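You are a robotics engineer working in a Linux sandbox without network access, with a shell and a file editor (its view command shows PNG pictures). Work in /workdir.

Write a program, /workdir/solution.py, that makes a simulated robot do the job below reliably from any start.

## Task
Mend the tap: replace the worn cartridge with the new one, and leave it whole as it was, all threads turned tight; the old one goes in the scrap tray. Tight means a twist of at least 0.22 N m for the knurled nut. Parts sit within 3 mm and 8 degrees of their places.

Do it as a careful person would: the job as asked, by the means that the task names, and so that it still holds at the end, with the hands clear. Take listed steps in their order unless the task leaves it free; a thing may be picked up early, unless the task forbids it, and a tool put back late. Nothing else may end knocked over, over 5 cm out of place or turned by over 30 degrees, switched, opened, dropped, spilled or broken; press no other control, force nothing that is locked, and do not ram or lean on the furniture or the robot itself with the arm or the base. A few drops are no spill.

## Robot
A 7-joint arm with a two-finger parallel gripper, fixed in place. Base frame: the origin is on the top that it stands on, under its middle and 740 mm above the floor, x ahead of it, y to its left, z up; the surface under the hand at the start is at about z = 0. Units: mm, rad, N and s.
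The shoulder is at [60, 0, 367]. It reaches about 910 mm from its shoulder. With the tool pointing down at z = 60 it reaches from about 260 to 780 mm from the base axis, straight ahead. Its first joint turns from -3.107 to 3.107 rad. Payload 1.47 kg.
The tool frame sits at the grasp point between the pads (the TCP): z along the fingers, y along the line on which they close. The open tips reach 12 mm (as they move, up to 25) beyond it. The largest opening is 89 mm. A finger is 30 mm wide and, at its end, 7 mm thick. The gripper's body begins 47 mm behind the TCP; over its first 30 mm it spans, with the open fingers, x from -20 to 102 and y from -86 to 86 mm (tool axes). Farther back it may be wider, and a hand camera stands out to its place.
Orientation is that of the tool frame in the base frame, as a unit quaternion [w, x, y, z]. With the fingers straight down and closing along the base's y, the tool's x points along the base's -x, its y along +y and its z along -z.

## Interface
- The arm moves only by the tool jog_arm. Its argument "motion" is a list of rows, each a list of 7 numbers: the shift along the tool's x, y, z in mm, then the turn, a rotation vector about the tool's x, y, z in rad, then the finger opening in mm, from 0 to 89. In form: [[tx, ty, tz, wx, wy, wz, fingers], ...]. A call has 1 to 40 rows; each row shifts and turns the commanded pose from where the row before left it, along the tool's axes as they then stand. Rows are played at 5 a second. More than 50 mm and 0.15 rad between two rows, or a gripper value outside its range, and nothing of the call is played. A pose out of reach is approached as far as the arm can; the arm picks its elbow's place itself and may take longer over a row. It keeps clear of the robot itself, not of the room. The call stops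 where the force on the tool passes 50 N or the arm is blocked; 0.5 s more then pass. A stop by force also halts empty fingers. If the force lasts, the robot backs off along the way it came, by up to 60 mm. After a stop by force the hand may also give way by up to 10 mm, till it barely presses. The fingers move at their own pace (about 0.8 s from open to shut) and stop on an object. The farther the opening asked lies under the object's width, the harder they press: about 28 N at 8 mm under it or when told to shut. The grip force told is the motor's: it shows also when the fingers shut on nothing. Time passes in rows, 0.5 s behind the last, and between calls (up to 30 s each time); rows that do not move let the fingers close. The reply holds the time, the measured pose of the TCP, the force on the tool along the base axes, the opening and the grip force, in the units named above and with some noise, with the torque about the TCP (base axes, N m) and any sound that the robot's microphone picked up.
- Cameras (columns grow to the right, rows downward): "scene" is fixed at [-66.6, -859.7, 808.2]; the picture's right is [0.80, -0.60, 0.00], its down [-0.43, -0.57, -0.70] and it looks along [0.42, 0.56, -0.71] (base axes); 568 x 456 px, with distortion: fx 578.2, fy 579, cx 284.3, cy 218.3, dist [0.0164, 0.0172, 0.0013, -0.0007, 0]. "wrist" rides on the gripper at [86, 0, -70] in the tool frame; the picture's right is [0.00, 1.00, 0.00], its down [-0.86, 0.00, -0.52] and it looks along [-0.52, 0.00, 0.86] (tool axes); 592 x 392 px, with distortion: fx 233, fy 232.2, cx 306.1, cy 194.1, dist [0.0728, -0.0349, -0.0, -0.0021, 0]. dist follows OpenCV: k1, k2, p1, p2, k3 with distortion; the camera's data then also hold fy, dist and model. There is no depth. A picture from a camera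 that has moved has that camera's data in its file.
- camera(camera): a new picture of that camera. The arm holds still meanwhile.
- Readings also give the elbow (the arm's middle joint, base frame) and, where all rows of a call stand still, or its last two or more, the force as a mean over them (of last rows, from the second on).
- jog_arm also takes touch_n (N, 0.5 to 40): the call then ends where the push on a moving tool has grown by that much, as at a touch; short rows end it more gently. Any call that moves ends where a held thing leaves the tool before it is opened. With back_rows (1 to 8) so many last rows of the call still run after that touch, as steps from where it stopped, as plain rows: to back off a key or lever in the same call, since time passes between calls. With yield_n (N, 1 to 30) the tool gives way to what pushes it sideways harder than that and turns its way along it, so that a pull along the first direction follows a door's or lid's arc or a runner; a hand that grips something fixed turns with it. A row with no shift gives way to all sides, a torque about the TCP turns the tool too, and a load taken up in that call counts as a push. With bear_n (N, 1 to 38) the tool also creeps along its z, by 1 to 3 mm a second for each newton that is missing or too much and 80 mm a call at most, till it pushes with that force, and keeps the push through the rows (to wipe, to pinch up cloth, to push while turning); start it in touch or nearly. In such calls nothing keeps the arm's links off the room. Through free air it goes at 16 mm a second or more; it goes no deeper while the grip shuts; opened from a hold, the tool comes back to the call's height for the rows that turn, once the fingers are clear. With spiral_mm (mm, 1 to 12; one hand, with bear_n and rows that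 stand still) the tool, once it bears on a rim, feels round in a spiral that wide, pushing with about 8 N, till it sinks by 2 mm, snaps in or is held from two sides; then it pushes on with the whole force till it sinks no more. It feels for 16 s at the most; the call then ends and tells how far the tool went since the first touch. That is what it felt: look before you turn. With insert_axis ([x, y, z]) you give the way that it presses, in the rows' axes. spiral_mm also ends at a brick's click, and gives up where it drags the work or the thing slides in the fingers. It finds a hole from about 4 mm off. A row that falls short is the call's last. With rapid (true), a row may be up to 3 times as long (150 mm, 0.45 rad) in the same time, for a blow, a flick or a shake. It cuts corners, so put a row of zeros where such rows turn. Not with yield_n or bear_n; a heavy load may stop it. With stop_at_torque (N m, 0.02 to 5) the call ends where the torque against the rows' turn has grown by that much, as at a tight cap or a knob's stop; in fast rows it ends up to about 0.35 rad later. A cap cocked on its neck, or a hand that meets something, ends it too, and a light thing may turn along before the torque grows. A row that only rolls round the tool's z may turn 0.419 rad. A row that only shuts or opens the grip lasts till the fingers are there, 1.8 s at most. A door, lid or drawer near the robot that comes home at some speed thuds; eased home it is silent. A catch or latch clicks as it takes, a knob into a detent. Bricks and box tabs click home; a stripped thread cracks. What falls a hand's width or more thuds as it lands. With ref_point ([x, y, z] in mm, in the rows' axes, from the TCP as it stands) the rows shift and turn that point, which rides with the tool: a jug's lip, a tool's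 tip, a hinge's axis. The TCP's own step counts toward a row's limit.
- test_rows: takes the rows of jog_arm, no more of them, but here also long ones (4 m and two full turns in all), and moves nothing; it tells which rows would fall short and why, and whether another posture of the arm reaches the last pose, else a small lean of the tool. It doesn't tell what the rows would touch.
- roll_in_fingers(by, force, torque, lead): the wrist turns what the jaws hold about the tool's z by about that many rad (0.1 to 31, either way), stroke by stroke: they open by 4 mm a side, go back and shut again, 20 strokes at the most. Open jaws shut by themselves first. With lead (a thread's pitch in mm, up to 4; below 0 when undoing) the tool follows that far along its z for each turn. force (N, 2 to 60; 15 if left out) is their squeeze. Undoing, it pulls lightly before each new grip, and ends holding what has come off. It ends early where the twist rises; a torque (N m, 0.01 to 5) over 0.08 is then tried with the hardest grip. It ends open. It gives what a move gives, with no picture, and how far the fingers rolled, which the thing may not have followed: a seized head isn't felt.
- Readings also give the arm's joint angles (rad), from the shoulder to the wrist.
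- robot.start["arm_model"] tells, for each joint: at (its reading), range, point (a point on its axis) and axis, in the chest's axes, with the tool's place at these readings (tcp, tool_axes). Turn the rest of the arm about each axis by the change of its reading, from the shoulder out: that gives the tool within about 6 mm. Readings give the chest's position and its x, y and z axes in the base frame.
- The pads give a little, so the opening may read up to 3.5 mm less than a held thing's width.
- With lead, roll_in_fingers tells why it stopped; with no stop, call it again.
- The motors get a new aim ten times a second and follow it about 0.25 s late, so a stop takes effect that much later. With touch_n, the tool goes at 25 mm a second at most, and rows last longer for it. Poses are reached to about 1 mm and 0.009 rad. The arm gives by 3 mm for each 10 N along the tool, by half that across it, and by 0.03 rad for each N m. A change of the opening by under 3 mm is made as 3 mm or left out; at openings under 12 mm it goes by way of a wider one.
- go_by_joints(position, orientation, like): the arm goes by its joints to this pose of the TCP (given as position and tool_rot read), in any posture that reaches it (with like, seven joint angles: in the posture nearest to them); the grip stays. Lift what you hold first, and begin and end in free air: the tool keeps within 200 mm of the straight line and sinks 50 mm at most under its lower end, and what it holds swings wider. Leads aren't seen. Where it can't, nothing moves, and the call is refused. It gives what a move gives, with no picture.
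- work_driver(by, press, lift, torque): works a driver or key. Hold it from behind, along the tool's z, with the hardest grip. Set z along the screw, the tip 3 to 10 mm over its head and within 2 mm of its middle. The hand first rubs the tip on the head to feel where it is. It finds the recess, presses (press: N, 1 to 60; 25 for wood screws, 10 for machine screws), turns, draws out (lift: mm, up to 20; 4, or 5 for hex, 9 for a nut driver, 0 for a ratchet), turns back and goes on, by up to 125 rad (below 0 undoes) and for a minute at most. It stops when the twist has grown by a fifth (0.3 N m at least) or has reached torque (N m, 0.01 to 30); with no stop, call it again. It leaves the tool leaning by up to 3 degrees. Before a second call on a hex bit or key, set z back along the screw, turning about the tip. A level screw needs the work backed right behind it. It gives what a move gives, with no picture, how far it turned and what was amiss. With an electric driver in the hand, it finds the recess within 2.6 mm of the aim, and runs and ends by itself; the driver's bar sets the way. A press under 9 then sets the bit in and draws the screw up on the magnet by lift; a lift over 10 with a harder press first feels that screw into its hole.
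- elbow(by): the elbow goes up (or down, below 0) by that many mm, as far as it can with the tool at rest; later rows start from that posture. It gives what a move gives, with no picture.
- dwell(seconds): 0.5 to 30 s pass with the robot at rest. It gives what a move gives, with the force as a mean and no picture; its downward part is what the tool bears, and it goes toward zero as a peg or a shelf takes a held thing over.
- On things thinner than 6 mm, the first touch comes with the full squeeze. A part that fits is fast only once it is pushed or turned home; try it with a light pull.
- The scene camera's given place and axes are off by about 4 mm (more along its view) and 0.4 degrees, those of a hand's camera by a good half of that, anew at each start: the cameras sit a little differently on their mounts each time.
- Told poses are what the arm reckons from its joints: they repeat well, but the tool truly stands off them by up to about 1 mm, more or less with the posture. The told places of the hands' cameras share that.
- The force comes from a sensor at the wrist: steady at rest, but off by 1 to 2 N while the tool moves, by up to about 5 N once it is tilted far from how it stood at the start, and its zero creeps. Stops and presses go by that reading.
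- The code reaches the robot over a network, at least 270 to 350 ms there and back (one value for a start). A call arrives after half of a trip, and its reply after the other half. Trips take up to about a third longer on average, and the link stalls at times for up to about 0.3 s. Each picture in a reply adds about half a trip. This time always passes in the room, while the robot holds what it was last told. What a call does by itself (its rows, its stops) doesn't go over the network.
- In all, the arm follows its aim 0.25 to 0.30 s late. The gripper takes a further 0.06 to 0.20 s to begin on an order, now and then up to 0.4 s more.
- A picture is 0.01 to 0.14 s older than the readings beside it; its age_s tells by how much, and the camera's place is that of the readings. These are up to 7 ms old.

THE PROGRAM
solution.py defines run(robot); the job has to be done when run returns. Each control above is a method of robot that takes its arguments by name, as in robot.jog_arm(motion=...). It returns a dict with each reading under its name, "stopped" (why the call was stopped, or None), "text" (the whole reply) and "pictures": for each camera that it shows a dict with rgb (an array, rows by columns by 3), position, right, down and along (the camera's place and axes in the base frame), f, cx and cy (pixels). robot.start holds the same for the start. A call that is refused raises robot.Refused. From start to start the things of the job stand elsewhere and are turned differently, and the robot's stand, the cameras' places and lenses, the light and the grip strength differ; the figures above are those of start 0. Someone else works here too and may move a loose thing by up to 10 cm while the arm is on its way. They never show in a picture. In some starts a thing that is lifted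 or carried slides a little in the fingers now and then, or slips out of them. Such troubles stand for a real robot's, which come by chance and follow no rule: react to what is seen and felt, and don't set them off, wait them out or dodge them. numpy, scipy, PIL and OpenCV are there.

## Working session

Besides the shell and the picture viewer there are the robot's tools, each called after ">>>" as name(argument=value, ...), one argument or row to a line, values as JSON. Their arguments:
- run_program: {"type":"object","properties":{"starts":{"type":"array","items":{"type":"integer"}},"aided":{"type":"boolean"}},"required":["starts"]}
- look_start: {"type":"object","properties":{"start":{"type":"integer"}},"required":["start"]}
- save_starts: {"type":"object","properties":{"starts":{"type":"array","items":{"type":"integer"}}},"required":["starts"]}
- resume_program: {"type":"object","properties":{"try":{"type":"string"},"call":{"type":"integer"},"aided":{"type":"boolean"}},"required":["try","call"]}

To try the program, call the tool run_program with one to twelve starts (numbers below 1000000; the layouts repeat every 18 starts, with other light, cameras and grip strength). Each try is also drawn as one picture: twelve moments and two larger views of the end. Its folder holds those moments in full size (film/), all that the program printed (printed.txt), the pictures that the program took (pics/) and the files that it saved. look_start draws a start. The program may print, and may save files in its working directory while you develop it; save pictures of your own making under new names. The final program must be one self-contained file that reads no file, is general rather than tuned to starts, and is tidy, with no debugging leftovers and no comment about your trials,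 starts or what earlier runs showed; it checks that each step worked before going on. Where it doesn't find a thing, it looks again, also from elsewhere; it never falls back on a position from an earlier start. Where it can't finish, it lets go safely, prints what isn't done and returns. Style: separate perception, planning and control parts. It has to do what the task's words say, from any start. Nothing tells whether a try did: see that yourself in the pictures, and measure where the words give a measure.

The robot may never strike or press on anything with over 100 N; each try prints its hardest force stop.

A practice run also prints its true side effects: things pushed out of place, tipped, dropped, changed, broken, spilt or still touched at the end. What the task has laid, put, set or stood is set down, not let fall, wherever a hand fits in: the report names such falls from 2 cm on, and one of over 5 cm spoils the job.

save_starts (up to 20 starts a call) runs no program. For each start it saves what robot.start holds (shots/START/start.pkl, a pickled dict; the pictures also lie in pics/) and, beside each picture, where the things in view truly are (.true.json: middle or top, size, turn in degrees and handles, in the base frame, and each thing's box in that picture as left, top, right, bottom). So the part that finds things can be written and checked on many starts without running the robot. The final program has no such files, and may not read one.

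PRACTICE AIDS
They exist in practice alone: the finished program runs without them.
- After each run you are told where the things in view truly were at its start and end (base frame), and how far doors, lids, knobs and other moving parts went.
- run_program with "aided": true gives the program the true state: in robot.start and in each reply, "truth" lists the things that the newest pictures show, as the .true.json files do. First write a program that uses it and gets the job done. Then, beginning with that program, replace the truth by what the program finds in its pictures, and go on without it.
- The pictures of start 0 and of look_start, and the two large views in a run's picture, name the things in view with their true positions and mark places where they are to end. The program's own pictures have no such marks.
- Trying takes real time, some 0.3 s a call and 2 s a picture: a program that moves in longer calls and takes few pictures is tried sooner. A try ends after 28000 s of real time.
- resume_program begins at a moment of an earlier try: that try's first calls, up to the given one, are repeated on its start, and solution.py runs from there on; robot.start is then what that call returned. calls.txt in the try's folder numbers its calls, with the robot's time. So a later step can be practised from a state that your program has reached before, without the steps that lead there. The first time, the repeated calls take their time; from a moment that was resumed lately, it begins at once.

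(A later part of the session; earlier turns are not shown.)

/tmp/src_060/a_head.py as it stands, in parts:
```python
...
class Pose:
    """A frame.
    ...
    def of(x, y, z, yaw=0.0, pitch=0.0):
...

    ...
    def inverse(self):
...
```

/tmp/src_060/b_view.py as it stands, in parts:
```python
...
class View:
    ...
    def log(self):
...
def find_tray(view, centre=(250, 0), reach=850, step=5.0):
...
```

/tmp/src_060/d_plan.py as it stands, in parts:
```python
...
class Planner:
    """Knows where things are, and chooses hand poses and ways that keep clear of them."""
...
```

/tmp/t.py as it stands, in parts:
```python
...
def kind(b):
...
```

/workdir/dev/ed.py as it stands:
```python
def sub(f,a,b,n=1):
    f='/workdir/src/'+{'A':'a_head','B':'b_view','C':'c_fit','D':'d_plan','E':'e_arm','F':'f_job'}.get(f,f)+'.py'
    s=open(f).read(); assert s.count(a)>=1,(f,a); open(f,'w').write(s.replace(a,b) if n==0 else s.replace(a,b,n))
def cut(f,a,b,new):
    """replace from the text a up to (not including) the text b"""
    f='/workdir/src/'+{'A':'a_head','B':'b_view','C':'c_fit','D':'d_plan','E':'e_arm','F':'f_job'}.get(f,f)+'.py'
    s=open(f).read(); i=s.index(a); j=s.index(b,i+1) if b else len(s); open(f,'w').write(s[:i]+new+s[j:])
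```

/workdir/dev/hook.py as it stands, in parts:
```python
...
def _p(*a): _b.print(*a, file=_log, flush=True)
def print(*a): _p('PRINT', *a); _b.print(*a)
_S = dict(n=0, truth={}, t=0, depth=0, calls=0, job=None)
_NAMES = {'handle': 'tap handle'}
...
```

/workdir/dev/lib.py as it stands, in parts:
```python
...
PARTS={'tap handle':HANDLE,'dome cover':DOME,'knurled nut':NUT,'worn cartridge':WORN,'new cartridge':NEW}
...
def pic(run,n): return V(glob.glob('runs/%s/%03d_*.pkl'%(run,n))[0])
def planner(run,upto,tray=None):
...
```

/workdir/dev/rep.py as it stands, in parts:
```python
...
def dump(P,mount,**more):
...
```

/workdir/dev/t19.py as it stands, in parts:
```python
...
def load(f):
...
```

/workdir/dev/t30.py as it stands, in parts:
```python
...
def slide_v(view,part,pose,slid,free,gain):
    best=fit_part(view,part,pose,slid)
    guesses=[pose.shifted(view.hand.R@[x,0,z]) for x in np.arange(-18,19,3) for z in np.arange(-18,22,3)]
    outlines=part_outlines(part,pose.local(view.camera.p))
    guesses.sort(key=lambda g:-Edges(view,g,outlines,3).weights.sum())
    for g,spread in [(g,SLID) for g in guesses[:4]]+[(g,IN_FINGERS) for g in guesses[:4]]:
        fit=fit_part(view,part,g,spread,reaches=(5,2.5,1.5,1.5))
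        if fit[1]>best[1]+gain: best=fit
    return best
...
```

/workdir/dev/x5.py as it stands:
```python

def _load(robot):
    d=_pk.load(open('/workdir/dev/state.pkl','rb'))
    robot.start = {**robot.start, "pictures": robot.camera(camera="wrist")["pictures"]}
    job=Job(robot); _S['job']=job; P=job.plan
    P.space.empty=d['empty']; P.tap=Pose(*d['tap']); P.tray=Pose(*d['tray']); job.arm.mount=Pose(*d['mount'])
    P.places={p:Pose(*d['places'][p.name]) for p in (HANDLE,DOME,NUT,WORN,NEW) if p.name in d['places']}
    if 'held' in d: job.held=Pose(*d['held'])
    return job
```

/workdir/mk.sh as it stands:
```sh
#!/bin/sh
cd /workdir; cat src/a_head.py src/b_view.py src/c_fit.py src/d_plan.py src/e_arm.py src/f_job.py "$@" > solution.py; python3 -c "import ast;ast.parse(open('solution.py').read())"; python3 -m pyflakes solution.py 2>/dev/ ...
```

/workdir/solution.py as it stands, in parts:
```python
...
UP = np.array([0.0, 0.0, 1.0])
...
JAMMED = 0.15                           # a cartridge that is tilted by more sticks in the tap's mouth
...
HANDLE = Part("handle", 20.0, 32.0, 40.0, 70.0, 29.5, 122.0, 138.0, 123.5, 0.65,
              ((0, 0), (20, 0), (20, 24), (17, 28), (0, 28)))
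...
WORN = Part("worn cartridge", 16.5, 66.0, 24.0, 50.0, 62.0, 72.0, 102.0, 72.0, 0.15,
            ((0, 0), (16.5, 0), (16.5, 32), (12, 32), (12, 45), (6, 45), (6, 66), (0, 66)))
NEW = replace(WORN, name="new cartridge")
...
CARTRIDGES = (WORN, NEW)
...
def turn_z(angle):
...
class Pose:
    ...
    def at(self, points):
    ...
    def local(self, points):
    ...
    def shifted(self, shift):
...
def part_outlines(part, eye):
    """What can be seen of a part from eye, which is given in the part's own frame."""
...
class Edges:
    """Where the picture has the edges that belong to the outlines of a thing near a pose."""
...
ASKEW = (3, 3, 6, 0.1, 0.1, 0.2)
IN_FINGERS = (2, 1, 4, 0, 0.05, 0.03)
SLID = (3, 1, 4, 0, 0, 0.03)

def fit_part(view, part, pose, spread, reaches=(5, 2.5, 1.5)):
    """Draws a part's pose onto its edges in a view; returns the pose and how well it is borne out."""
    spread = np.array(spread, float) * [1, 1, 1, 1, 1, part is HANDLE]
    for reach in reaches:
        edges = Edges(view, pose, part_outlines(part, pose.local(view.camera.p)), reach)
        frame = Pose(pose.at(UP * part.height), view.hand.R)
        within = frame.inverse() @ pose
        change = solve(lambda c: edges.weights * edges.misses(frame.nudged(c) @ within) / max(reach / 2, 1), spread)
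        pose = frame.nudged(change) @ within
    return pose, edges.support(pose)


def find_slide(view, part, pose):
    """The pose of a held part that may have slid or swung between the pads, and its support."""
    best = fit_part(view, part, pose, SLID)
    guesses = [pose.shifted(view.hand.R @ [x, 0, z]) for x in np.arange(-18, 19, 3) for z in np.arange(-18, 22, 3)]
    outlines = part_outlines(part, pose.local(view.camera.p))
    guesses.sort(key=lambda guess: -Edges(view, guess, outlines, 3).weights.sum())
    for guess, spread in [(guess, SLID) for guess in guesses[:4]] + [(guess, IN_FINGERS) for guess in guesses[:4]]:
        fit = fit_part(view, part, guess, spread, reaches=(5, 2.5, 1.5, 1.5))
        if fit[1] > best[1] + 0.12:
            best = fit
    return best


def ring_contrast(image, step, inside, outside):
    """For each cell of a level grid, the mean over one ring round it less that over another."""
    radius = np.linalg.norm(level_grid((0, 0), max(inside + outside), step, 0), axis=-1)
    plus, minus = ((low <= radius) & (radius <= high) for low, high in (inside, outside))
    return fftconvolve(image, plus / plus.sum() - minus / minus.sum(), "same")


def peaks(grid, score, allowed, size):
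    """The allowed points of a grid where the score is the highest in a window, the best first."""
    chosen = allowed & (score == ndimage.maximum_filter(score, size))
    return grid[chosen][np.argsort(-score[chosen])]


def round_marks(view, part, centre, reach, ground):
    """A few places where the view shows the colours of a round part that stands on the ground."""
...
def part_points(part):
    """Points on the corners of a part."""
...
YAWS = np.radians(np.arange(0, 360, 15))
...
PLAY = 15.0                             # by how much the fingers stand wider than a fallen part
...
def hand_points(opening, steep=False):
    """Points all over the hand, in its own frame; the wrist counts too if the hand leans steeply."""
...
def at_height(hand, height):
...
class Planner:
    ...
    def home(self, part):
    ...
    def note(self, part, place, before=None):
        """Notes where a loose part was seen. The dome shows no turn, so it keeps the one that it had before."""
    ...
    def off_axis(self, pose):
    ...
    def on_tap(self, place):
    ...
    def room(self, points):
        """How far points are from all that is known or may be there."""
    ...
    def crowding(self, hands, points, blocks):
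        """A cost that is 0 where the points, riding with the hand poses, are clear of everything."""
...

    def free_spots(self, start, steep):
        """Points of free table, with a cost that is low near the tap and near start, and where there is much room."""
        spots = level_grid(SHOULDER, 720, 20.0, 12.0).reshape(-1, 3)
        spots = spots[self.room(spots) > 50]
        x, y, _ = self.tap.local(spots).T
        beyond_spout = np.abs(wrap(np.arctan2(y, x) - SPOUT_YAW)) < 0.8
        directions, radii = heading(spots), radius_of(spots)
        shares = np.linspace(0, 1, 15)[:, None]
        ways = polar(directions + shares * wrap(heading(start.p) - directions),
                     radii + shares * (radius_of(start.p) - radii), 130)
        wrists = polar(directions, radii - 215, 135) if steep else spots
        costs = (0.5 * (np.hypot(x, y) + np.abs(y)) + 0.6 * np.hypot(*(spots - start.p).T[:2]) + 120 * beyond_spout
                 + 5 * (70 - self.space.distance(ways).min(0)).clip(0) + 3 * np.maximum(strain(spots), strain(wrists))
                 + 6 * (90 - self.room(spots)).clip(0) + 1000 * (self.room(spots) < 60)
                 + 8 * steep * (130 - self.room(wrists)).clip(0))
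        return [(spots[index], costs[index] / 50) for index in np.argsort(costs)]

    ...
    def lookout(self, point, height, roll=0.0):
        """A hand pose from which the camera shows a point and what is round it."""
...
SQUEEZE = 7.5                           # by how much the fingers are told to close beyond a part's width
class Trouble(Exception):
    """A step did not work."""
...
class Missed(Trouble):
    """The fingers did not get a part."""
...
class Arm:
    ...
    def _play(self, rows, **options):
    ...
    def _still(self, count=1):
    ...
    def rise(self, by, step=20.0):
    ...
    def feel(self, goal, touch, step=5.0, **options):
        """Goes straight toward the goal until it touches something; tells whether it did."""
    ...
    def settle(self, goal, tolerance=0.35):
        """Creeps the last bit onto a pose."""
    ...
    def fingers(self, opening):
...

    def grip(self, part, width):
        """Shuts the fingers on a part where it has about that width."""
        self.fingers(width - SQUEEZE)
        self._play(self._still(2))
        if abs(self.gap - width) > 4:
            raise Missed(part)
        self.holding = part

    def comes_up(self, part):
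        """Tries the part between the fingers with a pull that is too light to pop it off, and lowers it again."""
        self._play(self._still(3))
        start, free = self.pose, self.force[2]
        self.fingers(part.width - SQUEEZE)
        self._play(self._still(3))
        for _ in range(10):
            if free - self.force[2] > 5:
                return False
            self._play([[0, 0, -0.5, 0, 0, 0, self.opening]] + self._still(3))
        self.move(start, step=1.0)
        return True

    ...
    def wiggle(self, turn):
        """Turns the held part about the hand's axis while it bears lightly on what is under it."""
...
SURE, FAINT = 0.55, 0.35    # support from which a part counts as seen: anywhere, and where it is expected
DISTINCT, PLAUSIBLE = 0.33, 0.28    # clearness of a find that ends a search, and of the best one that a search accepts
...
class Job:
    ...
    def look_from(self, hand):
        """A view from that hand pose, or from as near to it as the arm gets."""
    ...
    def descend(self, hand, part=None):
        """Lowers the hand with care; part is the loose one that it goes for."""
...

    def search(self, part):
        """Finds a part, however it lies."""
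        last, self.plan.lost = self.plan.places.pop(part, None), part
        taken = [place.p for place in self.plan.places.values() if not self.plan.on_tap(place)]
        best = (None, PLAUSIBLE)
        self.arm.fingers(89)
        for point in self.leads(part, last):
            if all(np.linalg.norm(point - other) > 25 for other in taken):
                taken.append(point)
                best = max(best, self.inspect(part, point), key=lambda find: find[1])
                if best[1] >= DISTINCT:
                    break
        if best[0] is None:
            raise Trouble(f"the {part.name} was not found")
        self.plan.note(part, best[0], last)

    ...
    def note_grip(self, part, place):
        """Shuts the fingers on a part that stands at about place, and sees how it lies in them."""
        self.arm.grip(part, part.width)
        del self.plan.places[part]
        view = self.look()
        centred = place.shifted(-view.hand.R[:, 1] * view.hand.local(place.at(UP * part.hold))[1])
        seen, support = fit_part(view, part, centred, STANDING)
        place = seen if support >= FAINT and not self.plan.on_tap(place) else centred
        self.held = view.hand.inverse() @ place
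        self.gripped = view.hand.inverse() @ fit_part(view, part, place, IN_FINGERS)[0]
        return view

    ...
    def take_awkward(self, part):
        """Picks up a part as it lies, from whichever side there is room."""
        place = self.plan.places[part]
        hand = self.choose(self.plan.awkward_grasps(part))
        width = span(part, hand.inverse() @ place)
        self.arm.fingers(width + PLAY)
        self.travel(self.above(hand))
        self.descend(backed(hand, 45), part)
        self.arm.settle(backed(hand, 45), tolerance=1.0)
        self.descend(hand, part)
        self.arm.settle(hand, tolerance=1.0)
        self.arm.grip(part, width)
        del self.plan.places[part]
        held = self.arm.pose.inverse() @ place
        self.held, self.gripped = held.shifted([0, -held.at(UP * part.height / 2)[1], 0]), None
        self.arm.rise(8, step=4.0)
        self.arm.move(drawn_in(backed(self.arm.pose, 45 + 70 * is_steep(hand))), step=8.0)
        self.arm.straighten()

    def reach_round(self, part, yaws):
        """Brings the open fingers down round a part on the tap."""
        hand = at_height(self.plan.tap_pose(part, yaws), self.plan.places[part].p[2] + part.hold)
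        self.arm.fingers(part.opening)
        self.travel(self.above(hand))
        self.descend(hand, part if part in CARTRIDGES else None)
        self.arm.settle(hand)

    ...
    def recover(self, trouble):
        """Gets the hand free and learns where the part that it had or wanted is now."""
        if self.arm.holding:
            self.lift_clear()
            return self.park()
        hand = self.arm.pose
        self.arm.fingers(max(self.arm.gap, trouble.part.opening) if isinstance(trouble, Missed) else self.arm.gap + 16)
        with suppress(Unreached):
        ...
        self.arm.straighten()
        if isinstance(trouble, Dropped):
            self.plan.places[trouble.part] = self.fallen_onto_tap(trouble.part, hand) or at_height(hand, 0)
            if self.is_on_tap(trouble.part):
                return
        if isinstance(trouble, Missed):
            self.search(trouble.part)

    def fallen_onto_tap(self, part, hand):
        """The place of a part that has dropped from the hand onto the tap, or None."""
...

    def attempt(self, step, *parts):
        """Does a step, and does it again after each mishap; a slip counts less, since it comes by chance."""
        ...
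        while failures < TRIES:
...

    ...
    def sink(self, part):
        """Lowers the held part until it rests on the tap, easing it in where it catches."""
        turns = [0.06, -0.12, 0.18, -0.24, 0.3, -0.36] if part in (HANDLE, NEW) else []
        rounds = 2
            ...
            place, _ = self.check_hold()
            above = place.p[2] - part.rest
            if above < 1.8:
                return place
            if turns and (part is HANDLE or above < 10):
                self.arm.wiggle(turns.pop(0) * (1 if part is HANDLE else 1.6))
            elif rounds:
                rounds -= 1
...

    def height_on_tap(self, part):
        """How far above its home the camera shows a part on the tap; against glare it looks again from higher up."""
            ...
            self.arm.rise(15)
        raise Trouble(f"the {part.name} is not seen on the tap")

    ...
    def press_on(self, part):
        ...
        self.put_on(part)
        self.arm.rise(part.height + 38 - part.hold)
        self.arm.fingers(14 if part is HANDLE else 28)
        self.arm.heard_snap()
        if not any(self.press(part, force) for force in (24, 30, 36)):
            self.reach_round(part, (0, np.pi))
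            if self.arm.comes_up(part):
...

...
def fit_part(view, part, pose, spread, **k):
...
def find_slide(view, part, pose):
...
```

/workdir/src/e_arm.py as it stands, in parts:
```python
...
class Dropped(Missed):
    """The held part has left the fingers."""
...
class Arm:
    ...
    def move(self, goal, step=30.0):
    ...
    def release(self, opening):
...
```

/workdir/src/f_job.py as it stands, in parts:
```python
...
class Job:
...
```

```bash
cd /workdir; cat > /tmp/t8.py <<'E'
import pickle,numpy as np
np.set_printoptions(precision=2,suppress=True,linewidth=200)
O=pickle.load(open('/tmp/slides.pkl','rb'))
for key in ('tap handle','new cartridge','dome cover','knurled nut'):
    for ctx in (('put_on','bring_over_tap'),('sink',)):
        for name in dict.fromkeys(o[0] for o in O):
            R=[o for o in O if o[0]==name and o[1]==key and o[4] in ctx]; A=np.array([o[5:] for o in R]); e=A[:,1:4]
            print(key[:8],ctx[0][:4],name,len(R),'mean',e.mean(0),'std',e.std(0),'max',np.abs(e).max(0),'p95',np.percentile(np.abs(e),95,0),'tilterr %.1f %.1f'%(np.abs(A[:,4]-A[:,5]).mean(),np.abs(A[:,4]-A[:,5]).max()),'minsup %.2f'%A[:,0].min())
for o in O:
    if max(abs(o[6]),abs(o[7]))>2.3 or abs(o[8])>3: print(o[0],o[1][:8],o[2],o[3],o[4],np.array(o[5:]))
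E
python3 /tmp/t8.py; cat /tmp/t28.out; cp /tmp/bodies3.pkl dev/
```

```text
tap hand put_ old 118 mean [-0.29 -0.07 -0.13] std [0.63 0.6  0.58] max [1.67 1.83 2.76] p95 [1.34 1.38 1.03] tilterr 0.4 2.8 minsup 0.53
tap hand put_ w.2 118 mean [-0.31 -0.09 -0.16] std [0.6  0.6  0.46] max [2.28 1.83 1.82] p95 [1.27 1.39 0.91] tilterr 0.4 2.8 minsup 0.47
tap hand put_ w.3 118 mean [-0.31 -0.1  -0.15] std [0.61 0.6  0.47] max [2.28 1.83 1.96] p95 [1.27 1.39 0.83] tilterr 0.4 3.9 minsup 0.44
tap hand sink old 85 mean [-0.36 -0.05 -0.65] std [1.43 0.63 2.52] max [ 9.33  2.17 19.79] p95 [2.12 1.23 2.66] tilterr 0.9 32.3 minsup 0.15
tap hand sink w.2 85 mean [-0.3  -0.1  -0.63] std [1.29 0.58 1.99] max [ 7.42  2.17 15.39] p95 [1.34 1.18 1.61] tilterr 0.9 31.2 minsup 0.16
tap hand sink w.3 85 mean [-0.05 -0.12 -0.82] std [1.39 0.58 2.73] max [10.12  2.17 22.95] p95 [1.95 1.12 2.86] tilterr 1.4 46.3 minsup 0.12
new cart put_ old 118 mean [-0.12 -0.04  0.13] std [0.93 0.54 0.97] max [2.36 1.93 3.  ] p95 [1.82 1.11 2.13] tilterr 0.4 1.7 minsup 0.46
new cart put_ w.2 118 mean [-0.32 -0.02 -0.12] std [0.68 0.55 0.41] max [1.91 2.07 1.14] p95 [1.44 1.13 0.74] tilterr 0.3 0.9 minsup 0.44
new cart put_ w.3 118 mean [-0.31 -0.02 -0.11] std [0.68 0.54 0.4 ] max [1.91 2.07 1.14] p95 [1.44 1.13 0.72] tilterr 0.3 0.9 minsup 0.49
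new cart sink old 76 mean [-0.55 -0.06 -0.34] std [1.19 0.5  1.31] max [3.81 1.82 3.66] p95 [2.09 0.87 2.34] tilterr 0.9 3.9 minsup 0.29
new cart sink w.2 76 mean [-0.4  -0.08 -0.15] std [0.75 0.5  0.42] max [2.48 2.08 1.32] p95 [1.73 0.87 1.09] tilterr 0.8 4.9 minsup 0.29
new cart sink w.3 76 mean [-0.43 -0.07 -0.18] std [0.66 0.5  0.42] max [2.08 2.08 1.36] p95 [1.53 0.86 1.14] tilterr 0.8 4.9 minsup 0.29
dome cov put_ old 130 mean [-0.11 -0.14 -0.13] std [0.68 0.44 0.43] max [1.69 1.36 1.2 ] p95 [1.34 0.88 0.81] tilterr 0.4 1.8 minsup 0.65
dome cov put_ w.2 130 mean [-0.1  -0.14 -0.12] std [0.68 0.44 0.43] max [1.69 1.36 1.2 ] p95 [1.34 0.85 0.81] tilterr 0.3 1.8 minsup 0.62
dome cov put_ w.3 130 mean [-0.09 -0.14 -0.12] std [0.67 0.44 0.41] max [1.69 1.36 1.2 ] p95 [1.34 0.84 0.8 ] tilterr 0.3 1.8 minsup 0.64
dome cov sink old 65 mean [-0.09 -0.06  0.13] std [0.62 0.52 0.36] max [1.9  1.91 1.31] p95 [1.31 0.81 0.69] tilterr 0.3 1.6 minsup 0.58
dome cov sink w.2 65 mean [-0.08 -0.06  0.14] std [0.62 0.52 0.36] max [1.9  1.91 1.31] p95 [1.31 0.81 0.69] tilterr 0.3 1.6 minsup 0.61
dome cov sink w.3 65 mean [-0.07 -0.06  0.14] std [0.61 0.52 0.32] max [1.9  1.91 0.81] p95 [1.31 0.81 0.62] tilterr 0.3 1.6 minsup 0.60
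knurled  put_ old 134 mean [-0.19 -0.08 -0.12] std [0.76 0.46 0.44] max [2.94 1.56 1.1 ] p95 [1.52 0.86 0.89] tilterr 0.3 2.3 minsup 0.44
knurled  put_ w.2 134 mean [-0.18 -0.08 -0.12] std [0.73 0.45 0.42] max [2.94 1.41 1.16] p95 [1.51 0.86 0.82] tilterr 0.4 1.9 minsup 0.47
knurled  put_ w.3 134 mean [-0.17 -0.07 -0.1 ] std [0.72 0.46 0.41] max [2.94 1.51 1.11] p95 [1.41 0.86 0.81] tilterr 0.3 2.3 minsup 0.48
knurled  sink old 67 mean [-0.34 -0.04  0.57] std [0.81 0.42 0.57] max [2.57 1.3  2.05] p95 [1.84 0.75 1.22] tilterr 0.5 4.9 minsup 0.29
knurled  sink w.2 67 mean [-0.29 -0.03  0.68] std [0.68 0.42 0.3 ] max [2.28 1.16 1.76] p95 [1.57 0.76 1.07] tilterr 0.4 2.1 minsup 0.26
knurled  sink w.3 67 mean [-0.32 -0.04  0.63] std [0.7  0.43 0.34] max [2.28 1.25 1.7 ] p95 [1.61 0.84 1.01] tilterr 0.5 2.6 minsup 0.28
old new cart 043_start207 34 sink [ 0.46 -3.81 -0.65 -3.66  0.43  0.  ]
old knurled  048_start243 48 sink [ 0.43 -2.57 -0.03 -0.48  1.24  0.  ]
old new cart 049_start251 45 sink [ 0.41 -3.45 -0.35 -2.81  0.23  0.  ]
w.2 new cart 054_start263 61 sink [ 0.44 -2.48 -0.69 -1.14  1.71  0.  ]
old new cart 055_start277 30 bring_over_tap [ 0.6   2.36 -0.    2.1   1.52  0.  ]
old new cart 055_start279 32 sink [ 0.59 -2.58  0.19 -2.1   2.04  1.  ]
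old new cart 057_start290 29 bring_over_tap [ 0.74 -2.35 -1.37 -1.43  1.58  1.  ]
old knurled  057_start290 36 bring_over_tap [ 0.51 -2.94 -0.75 -0.89  0.46  1.  ]
old knurled  057_start290 37 bring_over_tap [ 0.44 -2.59 -0.13 -1.09  0.46  1.  ]
w.2 knurled  057_start290 36 bring_over_tap [ 0.47 -2.94 -0.75 -0.89  0.46  1.  ]
w.2 knurled  057_start290 37 bring_over_tap [ 0.49 -2.59 -0.13 -1.09  0.46  1.  ]
w.3 knurled  057_start290 36 bring_over_tap [ 0.53 -2.94 -0.75 -0.89  0.46  1.  ]
w.3 knurled  057_start290 37 bring_over_tap [ 0.48 -2.59 -0.13 -1.09  0.46  1.  ]
old tap hand 068_start294 74 sink [ 0.51 -4.86  0.47 -5.73  5.5   7.  ]
old tap hand 068_start294 75 sink [ 0.62 -2.48  0.11 -2.87  8.48  9.  ]
old tap hand 068_start294 76 sink [ 0.56 -9.33  0.65 -8.85 10.35 13.  ]
old tap hand 068_start294 77 sink [ 0.65 -4.66  0.65 -5.39 15.6  17.  ]
old tap hand 068_start294 78 sink [  0.15   2.25  -0.34 -19.79  15.7   48.  ]
w.2 tap hand 068_start294 74 sink [ 0.57 -5.73  0.54 -6.75  4.92  7.  ]
w.2 tap hand 068_start294 75 sink [ 0.47 -5.59 -0.03 -7.08  5.07  9.  ]
w.2 tap hand 068_start294 78 sink [  0.16   7.42  -0.72 -15.39  16.84  48.  ]
w.3 tap hand 068_start294 75 sink [ 0.36  2.13 -0.3  -3.32  1.86  9.  ]
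w.3 tap hand 068_start294 76 sink [ 0.33  2.22 -0.06 -5.68  1.26 13.  ]
w.3 tap hand 068_start294 77 sink [ 0.26  3.21  0.26 -8.56  1.62 17.  ]
w.3 tap hand 068_start294 78 sink [  0.12  10.12  -0.73 -22.95   1.7   48.  ]
255
255
```

```bash
cd /workdir; cat > /tmp/t9.py <<'E'
import glob,re,collections
C=collections.Counter()
for f in sorted(glob.glob('runs/0[2-6]*/log.txt')):
    L=open(f).read().split('\n'); stack=[]
    if any('FORCED' in l for l in L): continue
    for i,l in enumerate(L):
        m=re.match(r'( *)(\w+) t=\d+',l)
        if m: d=len(m[1])//2; stack=stack[:d]+[m[2]]
        if 'PRINT Mishap' in l and 'slipped' in l:
            j=i-1
            while 'RAISED' in L[j]: j-=1
            d=(len(L[j+1])-len(L[j+1].lstrip()))//2
            C[l[17:30].split()[0],'/'.join(stack[:d][-3:])]+=1
for k,v in sorted(C.items()): print(v,k)
E
python3 /tmp/t9.py; cat > /tmp/t10.py <<'E'
exec(open('/tmp/t.py').read().split('for w in')[0])
B=L('dev/bodies3.pkl'); old={(b['run'],b['n']):b for b in L('dev/bodies2.pkl')}
for key in PARTS:
    line=''
    for k in ('right','wrong','absent'):
        s=np.sort([b['s'] for b in B if b['key']==key and kind(b)==k])
        line+=' %s(%d) '%(k,len(s))+' '.join('%d'%round(100*x) for x in (s[:8] if k=='right' else s[::-1][:8]))+' |'
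    print('  ',key[:5],line)
for b in B:
    o=old[b['run'],b['n']]
    if kind(o)!=kind(b): print(b['run'],b['n'],b['key'],kind(o),kind(b),'%.2f'%b['s'])
E
python3 /tmp/t10.py
```

```text
1 ('dome', 'pull_off/park/set_down')
1 ('dome', 'put_on/take_loose/take_standing')
1 ('handle', 'press_on/put_on/take_loose')
5 ('handle', 'press_on/put_on/travel')
2 ('handle', 'pull_off/park/set_down')
9 ('handle', 'pull_off/park/travel')
1 ('handle', 'put_on/take_loose/take_awkward')
1 ('handle', 'put_on/take_loose/take_standing')
1 ('handle', 'recover/park/travel')
1 ('handle', 'run/pull_off/lift_clear')
1 ('knurled', 'fit_nut/put_on/take_loose')
3 ('knurled', 'fit_nut/put_on/travel')
3 ('knurled', 'put_on/take_loose/take_standing')
2 ('knurled', 'run/unscrew/lift_clear')
3 ('knurled', 'unscrew/park/travel')
8 ('new', 'fit_cartridge/put_on/travel')
4 ('new', 'put_on/bring_over_tap/travel')
2 ('new', 'put_on/take_loose/take_standing')
1 ('new', 'take_loose/park/travel')
1 ('worn', 'run/attempt/scrap')
2 ('worn', 'run/scrap')
5 ('worn', 'run/scrap/travel')
   tap h  right(55) 27 39 41 41 43 43 43 44 | wrong(5) 31 27 21 20 20 | absent(21) 26 24 23 19 17 17 16 16 |
   dome   right(22) 50 52 54 55 55 57 61 61 | wrong(0)  | absent(1) 26 |
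   knurl  right(37) 66 68 71 71 72 74 74 75 | wrong(0)  | absent(0)  |
   worn   right(71) 26 41 43 50 58 61 61 61 | wrong(0)  | absent(24) 32 26 26 25 24 23 23 23 |
   new c  right(14) 40 64 64 65 66 68 70 71 | wrong(0)  | absent(5) 0 0 0 0 0 |
043_start229 73 tap handle wrong absent 0.12
060_start283 1 worn cartridge wrong right 0.26
```

```bash
cd /workdir; cat > /tmp/e.py <<'E'
exec(open('/workdir/dev/ed.py').read())
# slides
cut('C','IN_FINGERS = ','\n\n\ndef fit_part','''SUNK = (0.3, 1, 4, 0, 0, 0.03)
SWUNG = (0.3, 1, 4, 0, 0.05, 0.03)
KNOCKED = (2, 1, 4, 0, 0.05, 0.03)''')
cut('C','def find_slide(','def ring_contrast','''def find_slide(view, part, pose):
    """The pose of a held part that may have slid or swung between the pads, and its support.

    One view tells depth badly, so a slide across the fingers is believed only on much better support.
    """
    outlines = part_outlines(part, pose.local(view.camera.p))

    def likeliest(across):
        guesses = [pose.shifted(view.hand.R @ [x, 0, z]) for x in across for z in np.arange(-18, 22, 3)]
        return sorted(guesses, key=lambda guess: -Edges(view, guess, outlines, 3).weights.sum())
    best = fit_part(view, part, pose, SUNK)
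    for guesses, spread, gain in ((likeliest([0])[:2], SUNK, 0.1), ([pose], SWUNG, 0.12),
                                  (likeliest(np.arange(-18, 19, 3))[:4], KNOCKED, 0.2)):
        for guess in guesses:
            fit = fit_part(view, part, guess, spread, reaches=(5, 2.5, 1.5, 1.5))
            if fit[1] > best[1] + gain:
                best = fit
    return best


def find_on_tap(view, part, tap):
    """The likeliest pose of a part that sits about upright on the tap, and its support."""
    return max((fit_part(view, part, tap.shifted(UP * height), ASKEW, reaches=(8, 5, 2.5, 1.5))
                for height in (part.rest, part.entry, part.entry + 12)), key=lambda fit: fit[1])


''')
sub('F','fit_part(view, part, place, IN_FINGERS)[0]','fit_part(view, part, place, SUNK)[0]')
# on the tap
cut('F','    def search(self, part):','        taken = [','''    def spot_on_tap(self, part):
        """Notes where a part sits upright on the tap; tells whether it does."""
        for roll in (0.0, 2.2):
            view = self.look_from(self.plan.lookout(self.plan.tap.p, 200, roll))
            place, support = find_on_tap(view, part, self.plan.tap)
            if support >= SURE and self.plan.on_tap(place) and place.tilt < JAMMED:
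                self.plan.note(part, at_height(self.plan.tap, place.p[2]))
                return True
        return False

    def search(self, part):
        """Finds a part, however it lies."""
        last, self.plan.lost = self.plan.places.pop(part, None), part
        self.arm.fingers(89)
        if last is not None and self.plan.off_axis(last) < 40 and part is not WORN and self.spot_on_tap(part):
            return
''')
sub('F','''        best = (None, PLAUSIBLE)
        self.arm.fingers(89)
''','''        best = (None, PLAUSIBLE)
''')
cut('F','''        if isinstance(trouble, Dropped):
            self.plan.places[trouble.part]''','    def attempt(','''        if isinstance(trouble, Dropped):
            if trouble.part is WORN and self.plan.off_axis(hand) < 10:      # it has most likely slid back in
                return self.plan.note(WORN, self.plan.home(WORN))
            self.plan.places[trouble.part] = at_height(hand, 0)
        if isinstance(trouble, Missed):
            self.search(trouble.part)

''')
sub('F','self.descend(hand, part if part in CARTRIDGES else None)','self.descend(hand, part)')
sub('F','''raise Trouble(f"the {part.name} is not seen on the tap")''','''raise Missed(part, "is not seen on the tap")''')
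# sink
sub('F','''            above = place.p[2] - part.rest
            if above < 1.8:
                return place
''','''            above = place.p[2] - part.rest
            if self.plan.off_axis(place) > 6 or place.tilt > (0.2 if above < 1.8 else 0.08):
                raise Trouble(f"the {part.name} has shifted in the fingers")
            if above < 1.8:
                return place
''')
sub('F','turns = [0.06, -0.12, 0.18, -0.24, 0.3, -0.36] if part in (HANDLE, NEW) else []','turns = {HANDLE: [0.06, -0.12, 0.18], NEW: [0.1, -0.2, 0.29, -0.38, 0.48, -0.58]}.get(part, [])')
sub('F','self.arm.wiggle(turns.pop(0) * (1 if part is HANDLE else 1.6))','self.arm.wiggle(turns.pop(0))')
# press
sub('F','''        self.arm.rise(part.height + 38 - part.hold)
        self.arm.fingers(14 if part is HANDLE else 28)
''','''        self.arm.rise(part.height + 38 - part.hold)
        if self.height_on_tap(part) > 6:
            raise Trouble(f"the {part.name} has stuck on the way down")
        self.arm.fingers(14 if part is HANDLE else 28)
''')
sub('E','''        self.fingers(part.width - SQUEEZE)
        self._play(self._still(3))
        for _ in range(10):''','''        self.pinch(part, part.width)
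        for _ in range(10):''')
cut('E','    def grip(self, part, width):','    def comes_up','''    def pinch(self, part, width):
        """Shuts the fingers on a part where it has about that width."""
        self.fingers(width - SQUEEZE)
        self._play(self._still(2))
        if abs(self.gap - width) > 4:
            raise Missed(part)

    def grip(self, part, width):
        self.pinch(part, width)
        self.holding = part

''')
# draw clear
sub('F','''        self.descend(hand, part)
        self.arm.settle(hand, tolerance=1.0)
        self.arm.grip(part, width)
''','''        try:
            self.descend(hand, part)
        except Missed:
            if np.linalg.norm(self.arm.pose.p - hand.p) < 22:
                self.draw_clear(part, width)
            raise
        self.arm.settle(hand, tolerance=1.0)
        self.arm.grip(part, width)
''')
sub('F','''    def reach_round(self''','''    def draw_clear(self, part, width):
        """Takes a part by its top, where a finger has landed on something beside it, and slides it away from that."""
        shift, opening = self.plan.way_clear(part, self.arm.pose, width), self.arm.opening
        self.arm.rise(4)
        self.arm.fingers(max(width - 28, 0))
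        self.arm.feel(self.arm.pose.shifted(shift + 2 * UP), touch=15, step=3.0)
        self.arm.fingers(opening)
        self.plan.places[part] = self.plan.places[part].shifted(shift)

    def reach_round(self''')
sub('D','''    def free_spots(self''','''    def way_clear(self, part, hand, width):
        """The level shift that brings a part, and the hand on it, into the most room."""
        points = np.concatenate([hand_points(width + PLAY), hand.local(self.places[part].at(part_points(part)))])
        blocks = self.blocks(without=part)
        return min((turn_z(yaw) @ [length, 0, 0] for yaw in YAWS for length in (30, 45)), key=lambda shift: sum(
            self.crowding([hand.shifted(share * shift)], points, blocks) for share in (0.3, 1.0)))

    def free_spots(self''')
E
python3 /tmp/e.py; grep -n "IN_FINGERS\|SLID\|fallen_onto" src/*; sed -i 's/IN_FINGERS/KNOCKED/g' dev/t30.py; ./mk.sh; awk 'length>120' solution.py; cat dev/x3.py dev/x4.py | head -70
```

```text
# forced drops: the part is laid over (steep pitch) or let go in the middle of chosen carries
_F = dict(k=0)
_follow0 = Arm.follow
def _follow(self, poses):
    if self.holding and len(poses) > 4 and _sys._getframe(1).f_code.co_name == 'travel':
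        key = (self.holding.name.split()[0], _F.setdefault(self.holding.name, 0)); _F[self.holding.name] += 1
        if key in DROPS:
            rng = np.random.default_rng(int(abs(self.pose.p[0] * 1000)) % 100000)
            lift, tilt = DROPS[key]
            n = int(rng.integers(2, len(poses) - 1)); part = self.holding
            _follow0(self, poses[:n]); self.rise(lift + 1)
            if tilt:
                tilt = -abs(tilt) if np.cos(self.pose.yaw - heading(self.pose.p)) > 0 else abs(tilt)
                self.move(drawn_in(Pose.of(*self.pose.p, self.pose.yaw, tilt)))
            _p('FORCED DROP', part.name, self.pose.p)
            self.holding = None
            self.fingers(part.opening)
            raise Dropped(part)
    return _follow0(self, poses)
Arm.follow = _follow

# tips the part over again and again, and stands it up
def run(robot):
    job = Job(robot); arm = job.arm
    job.attempt(job.survey)
    part = PART
    for p in (HANDLE, DOME):
        job.attempt(job.pull_off, p)
        if p is part: break
    else: job.attempt(job.unscrew)
    rng = np.random.default_rng(int(job.plan.tap.p[0] * 1000) % 9999)
    for mode in MODES:
        try:
            job.attempt(job.take_loose, part)
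            _b.print('held upright at t=%.0f' % _S['t'])
            if mode is None: job.park(); break
            spot = job.plan.parkings(part, job.held, arm.pose)[0]
            yaw = heading(spot.p) + (np.pi / 2 if mode[0] == "roll" else 0)
            job.travel(Pose.of(*spot.p[:2], 120, yaw))
            n = int(abs(mode[1]) / 0.1)
            turn = [0.1 * np.sign(mode[1]), 0, 0] if mode[0] == 'roll' else [0, 0.1 * np.sign(mode[1]), 0]
            arm._play([[0, 0, 0, *turn, arm.opening]] * n + arm._still())
            d = arm.pose.R.T @ (UP * (mode[2] - 120)) * FLIP
            arm._play([[*(d / 5), 0, 0, 0, arm.opening]] * 5 + arm._still())
            arm.release(89)
            arm._play([[0, 0, -25, 0, 0, 0, arm.opening]] * 3 + arm._still())
            d = arm.pose.R.T @ (UP * 70) * FLIP
            arm._play([[*(d / 3), 0, 0, 0, arm.opening]] * 3 + arm._still())
            arm._play([[0, 0, 0, *(-np.array(turn)), arm.opening]] * n + arm._still())
            _p('FORCED DROP', mode)
            job.recover(Dropped(part))
            _b.print(mode, 'found with tilt %.0f' % np.degrees(job.plan.places[part].tilt), end='; ')
        except Dropped as e: job.recover(e)
        except Exception as e:
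            _p(_tb.format_exc()); _b.print('EXC', repr(e)); break
    _b.print('t', _S['t'], 'looks', _S['n'])
```

```bash
cd /workdir; cat > dev/mkstate.py <<'E'
# usage: mkstate run picnumber  -> state.pkl as at that picture, and the call number of that picture
exec(open('dev/rep.py').read())
run,n=sys.argv[1],int(sys.argv[2]); P=planner(run,n); v=pic(run,n)
mount=v.hand.inverse()@v.camera
for k in range(n,0,-1):
    if 'see_tray' in pic(run,k).f: P.tray=find_tray(pic(run,k),P.tray.p,180,2.0) or P.tray; break
dump(P,mount,**({'held':Pose(*v.d['held'])} if v.d['held'] else {}))
print([l for l in open('runs/%s/calls.txt'%run) if 'camera' in l][n-1], {k.name:q.p for k,q in P.places.items()})
E
python3 dev/mkstate.py 068_start295 34; cat > /tmp/x.py <<'E'
def run(robot):
    job=_load(robot); job.plan.places[NEW]=Pose.of(446,78,0); job.search(NEW)
    job.attempt(job.fit_cartridge)
E
./mk.sh dev/hook.py dev/x5.py /tmp/x.py
```

```text
146 468.9 s camera
 {'handle': array([339.49, 121.1 ,   0.  ]), 'dome cover': array([439.51, 159.75,   0.  ]), 'knurled nut': array([361.07, 259.48,   0.  ]), 'worn cartridge': array([522.27, 226.02,   4.  ])}
```

>>> resume_program(
  try="068_start295",
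  call=146,
  aided=true,
)

```text
start 295: the program ran to its end; ended at 889 s after 157 calls; force stops 0; side effects: none; picture: runs/069_start295/film.png
truly, at the start (base frame, mm): new cartridge middle [425.0, 54.0, 33.0], turned 172.0 degrees; dome cover middle [442.0, -18.0, 104.0], turned -135.0 degrees; tap handle middle [423.0, 2.0, 138.0], turned -135.0 degrees; scrap top [545.0, 247.0, 4.0], turned -134.0 degrees
truly, at the end (base frame, mm): new cartridge middle [441.0, -17.0, 105.0], turned -135.0 degrees; knurled nut middle [360.0, 260.0, 8.0], turned -15.0 degrees; dome cover middle [435.0, 158.0, 14.0], turned -166.0 degrees; tap handle middle [321.0, 139.0, 16.0], turned -135.0 degrees; worn cartridge middle [523.0, 226.0, 37.0], turned 97.0 degrees; scrap top [544.0, 248.0, 4.0], turned -134.0 degrees; tap leaflet middle [749.0, 41.0, 133.0], turned -137.0 degrees; scrap tray middle [544.0, 248.0, 13.0], turned -134.0 degrees
Mishap: the new cartridge was not reached.
Mishap: the new cartridge slipped out of the fingers.
Mishap: the new cartridge slipped out of the fingers.
Mishap: the new cartridge was not reached.
```

```bash
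cd /workdir; grep -v "WOUND\|ROLL\|travel t\|RAISED\| way \|find \|strays" runs/069_start295/log.txt | cut -c1-160 | head -120
```

```text
search t=469 new cartridge
  inspect t=476 new cartridge 
    | #2 body new cartridge [446.  78.   0.] sup 0.82 tilt 90 TRUE (90, array([ 1.9, -0.3,  0.7]))
fit_cartridge t=496
  put_on t=496 new cartridge
    take_loose t=496 new cartridge
      take_awkward t=496 new cartridge
        choose t=496 
          -> [451.9  96.7  33.7] y-18 p-0 r0.5
        | stop: stopped in row 10: TOUCH [451.2  97.2  41.7] [ 0.3 -0.3  0.6] 80.8
        draw_clear t=515 new cartridge 66.0
PRINT Mishap: the new cartridge was not reached.
recover t=524 
  search t=529 new cartridge
    inspect t=532 new cartridge 
      | #6 body new cartridge [402.5  77.6   0. ] sup 0.79 tilt 90 TRUE (90, array([ 1.4,  0.1, -0.3]))
fit_cartridge t=552
  put_on t=552 new cartridge
    take_loose t=552 new cartridge
      take_awkward t=552 new cartridge
        choose t=552 
          -> [407.4  89.4  31.3] y73 p30 r-1.0
        | stop: stopped in row 5: the held thing left the tool [411.7 104.2  66.1] [-0.7 -0.7 -0.3] 25.6
PRINT Mishap: the new cartridge slipped out of the fingers.
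recover t=578 
  search t=585 new cartridge
    inspect t=590 new cartridge 
      | #10 body new cartridge [403.7  80.2   0. ] sup 0.80 tilt 88 TRUE (90, array([ 1.7,  0.3, -0.1]))
fit_cartridge t=610
  put_on t=610 new cartridge
    take_loose t=610 new cartridge
      take_awkward t=610 new cartridge
        choose t=610 
          -> [408.8  95.5  31.1] y74 p30 r-1.0
      park t=640
        choose t=640 
          -> [489.5 367.7  26.4] y49 p-58 r-0.2
          | stop: stopped in row 9: the held thing left the tool [467.2 221.5  83.3] [-0.2  0.5  0.2] 25.6
PRINT Mishap: the new cartridge slipped out of the fingers.
recover t=649 
  search t=654 new cartridge
    inspect t=658 new cartridge 
      | #14 body new cartridge [447.2 209.5   0. ] sup 0.81 tilt 83 TRUE (83, array([0.8, 0. , 0.6]))
fit_cartridge t=678
  put_on t=678 new cartridge
    take_loose t=678 new cartridge
      take_awkward t=678 new cartridge
        choose t=678 
          -> [448.7 214.1  35.6] y90 p-0 r-1.1
        | stop: stopped in row 9: TOUCH [449.7 215.2  47.4] [-1.3  0.1  1.8] 48.1
        draw_clear t=694 new cartridge 33.0
PRINT Mishap: the new cartridge was not reached.
recover t=703 
  search t=708 new cartridge
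    inspect t=712 new cartridge 
      | #18 body new cartridge [403.6 205.3   0. ] sup 0.80 tilt 82 TRUE (83, array([ 0.2, -0.1,  0.7]))
fit_cartridge t=732
  put_on t=732 new cartridge
    take_loose t=732 new cartridge
      take_awkward t=732 new cartridge
        choose t=732 
          -> [404.3 220.   33.2] y90 p30 r-1.0
      park t=766
        choose t=766 
          -> [490.9 369.4  28.1] y49 p-52 r-0.2
        spot t=776 knurled nut   120
          -> False
        spot t=776 worn cartridge   120
          -> False
        set_down t=776 [490.9 369.4  28.1] y49 p-52 r-0.2
          | stop: stopped in row 17: TOUCH [491.8 370.   28.3] [-0.3  0.5  1.7] 32.8
          | stop: stopped in row 3: TOUCH [491.7 370.   28.2] [-0.7  0.5  1.9] 32.8
          check_hold t=784
          -> True
      search t=793 new cartridge
        inspect t=797 new cartridge 
          | #23 body new cartridge [499.7 379.    0. ] sup 0.71 tilt 1 TRUE (0, array([-1. , -1. , -0.7]))
      see_lug t=817
          raise_elbow t=817
        spot t=829 new cartridge   130
          -> True
        | #26 lug 0.70 err [-0.1  0.1  0. ] 1deg tilt 0
        -> True
      take_standing t=829 new cartridge
        choose t=829 
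          -> [499.9 378.9  62. ] y-25 p-0 r1.1
        | #27 fit new cartridge sup 0.79 moved [-0.5  0.1  0. ] tilt 0.0 err [-0.7 -0.1 -0. ] 1deg tilt 0
        | #28 fit new cartridge sup 0.69 moved [0.4 0.4 0. ] tilt 0.0 err [-0.5  0.4  0. ] 1deg tilt 0
        | #29 fit new cartridge sup 0.69 moved [ 0.3 -0.3  0. ] tilt 0.0 err [-0.2  0.2  0. ] 1deg tilt 0
        note_grip t=844 new cartridge [499.9 379.1   0. ] y50 p0 r-0.2
          | #30 fit new cartridge sup 0.62 moved [-0.  -0.2 -0. ] tilt 0.0 err [-0.1  0.3  0. ] 1deg tilt 0
          | #30 fit new cartridge sup 0.65 moved [-0.4  0.3 -0.7] tilt 0.0 err [-0.6  0.5 -0.7] 1deg tilt 0
          held [  0.   -0.2 -62.4] y75 p0 r1.8 gap 23.5
        -> True
    bring_over_tap t=851 new cartridge np.float64(2.3546048305925553)
      check_hold t=862
        | #31 slide new cartridge sup 0.62 moved [ 0.   0.3 -0.3] tilt 0.3 err [-0.9 -0.  -1.1] 1deg tilt 0
      check_hold t=864
        | #32 slide new cartridge sup 0.60 moved [ 0.2  0.1 -0.1] tilt 0.3 err [-0.1 -0.2 -1.2] 1deg tilt 0
    sink t=864 new cartridge
      | stop: stopped in row 40: TOUCH [442.4 -17.3 134.2] [-0.4 -0.4  1.2] 23.5
      check_hold t=875
        | #33 slide new cartridge sup 0.38 moved [-0.3 -0.1 -0.6] tilt 0.3 err [-0.5 -0.6 -1.4] 1deg tilt 0
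      -> [442.7 -17.1  71.8] y135 p-0 r-2.4
    swivel t=875  0.3
      | stop: stopped in row 12: the torque grew by the amount asked [442.6 -17.1 134.2] [-0.3  0.5  0.5] 23.5
      -> np.float64(0.11049518455600538
    swivel t=879  -0.4
      | stop: stopped in row 17: the torque grew by the amount asked [441.8 -17.9 134.3] [-0.7 -0.4  0.4] 23.5
      -> np.float64(-0.1749844436246661
    swivel t=883  np.float64(0.08749222181233307
      -> np.float64(0.08335456260706309
```

```bash
cd /workdir; cat > dev/x8.py <<'E'

_done=set()
def _drop(self,part,lift=0):
    rng=np.random.default_rng(int(abs(self.plan.tap.p[0])*1000)%9973+len(_done)); _done.add(part)
    r=rng.choice([0,0,2,4,7]); a=rng.uniform(0,6.28); yaw=rng.choice([0,0,0.3]); h=rng.choice([0,10])+lift
    self.arm.move(self.arm.pose.shifted([r*np.cos(a),r*np.sin(a),h])@Pose.of(0,0,0,yaw))
    print('FORCED',part.name,r,yaw,h); self.arm.release(self.arm.gap+12); raise Dropped(part)
_sink0=Job.sink
def _sink(self,part):
    if part not in _done: _drop(self,part)
    return _sink0(self,part)
Job.sink=_sink
_scr0=Planner.scrappings
def _scr(self,*a):
    if WORN not in _done: _drop(_S['job'],WORN,-8)
    return _scr0(self,*a)
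Planner.scrappings=_scr
_ot0=find_on_tap
def find_on_tap(view,part,tap):
    r=_ot0(view,part,tap); t=_S['truth'].get(_NAMES.get(part.name,part.name)); _p('  '*_S['depth']+'| #%d ontap'%_S['n'],part.name,'sup %.2f tilt %.0f'%(r[1],np.degrees(r[0].tilt)),tap.local(r[0].p),'TRUE',t and (t['tilt'],tap.local(t['centre'])-UP*part.height/2)); return r
E
./mk.sh dev/hook.py dev/x8.py
```

```text
(no output)
```

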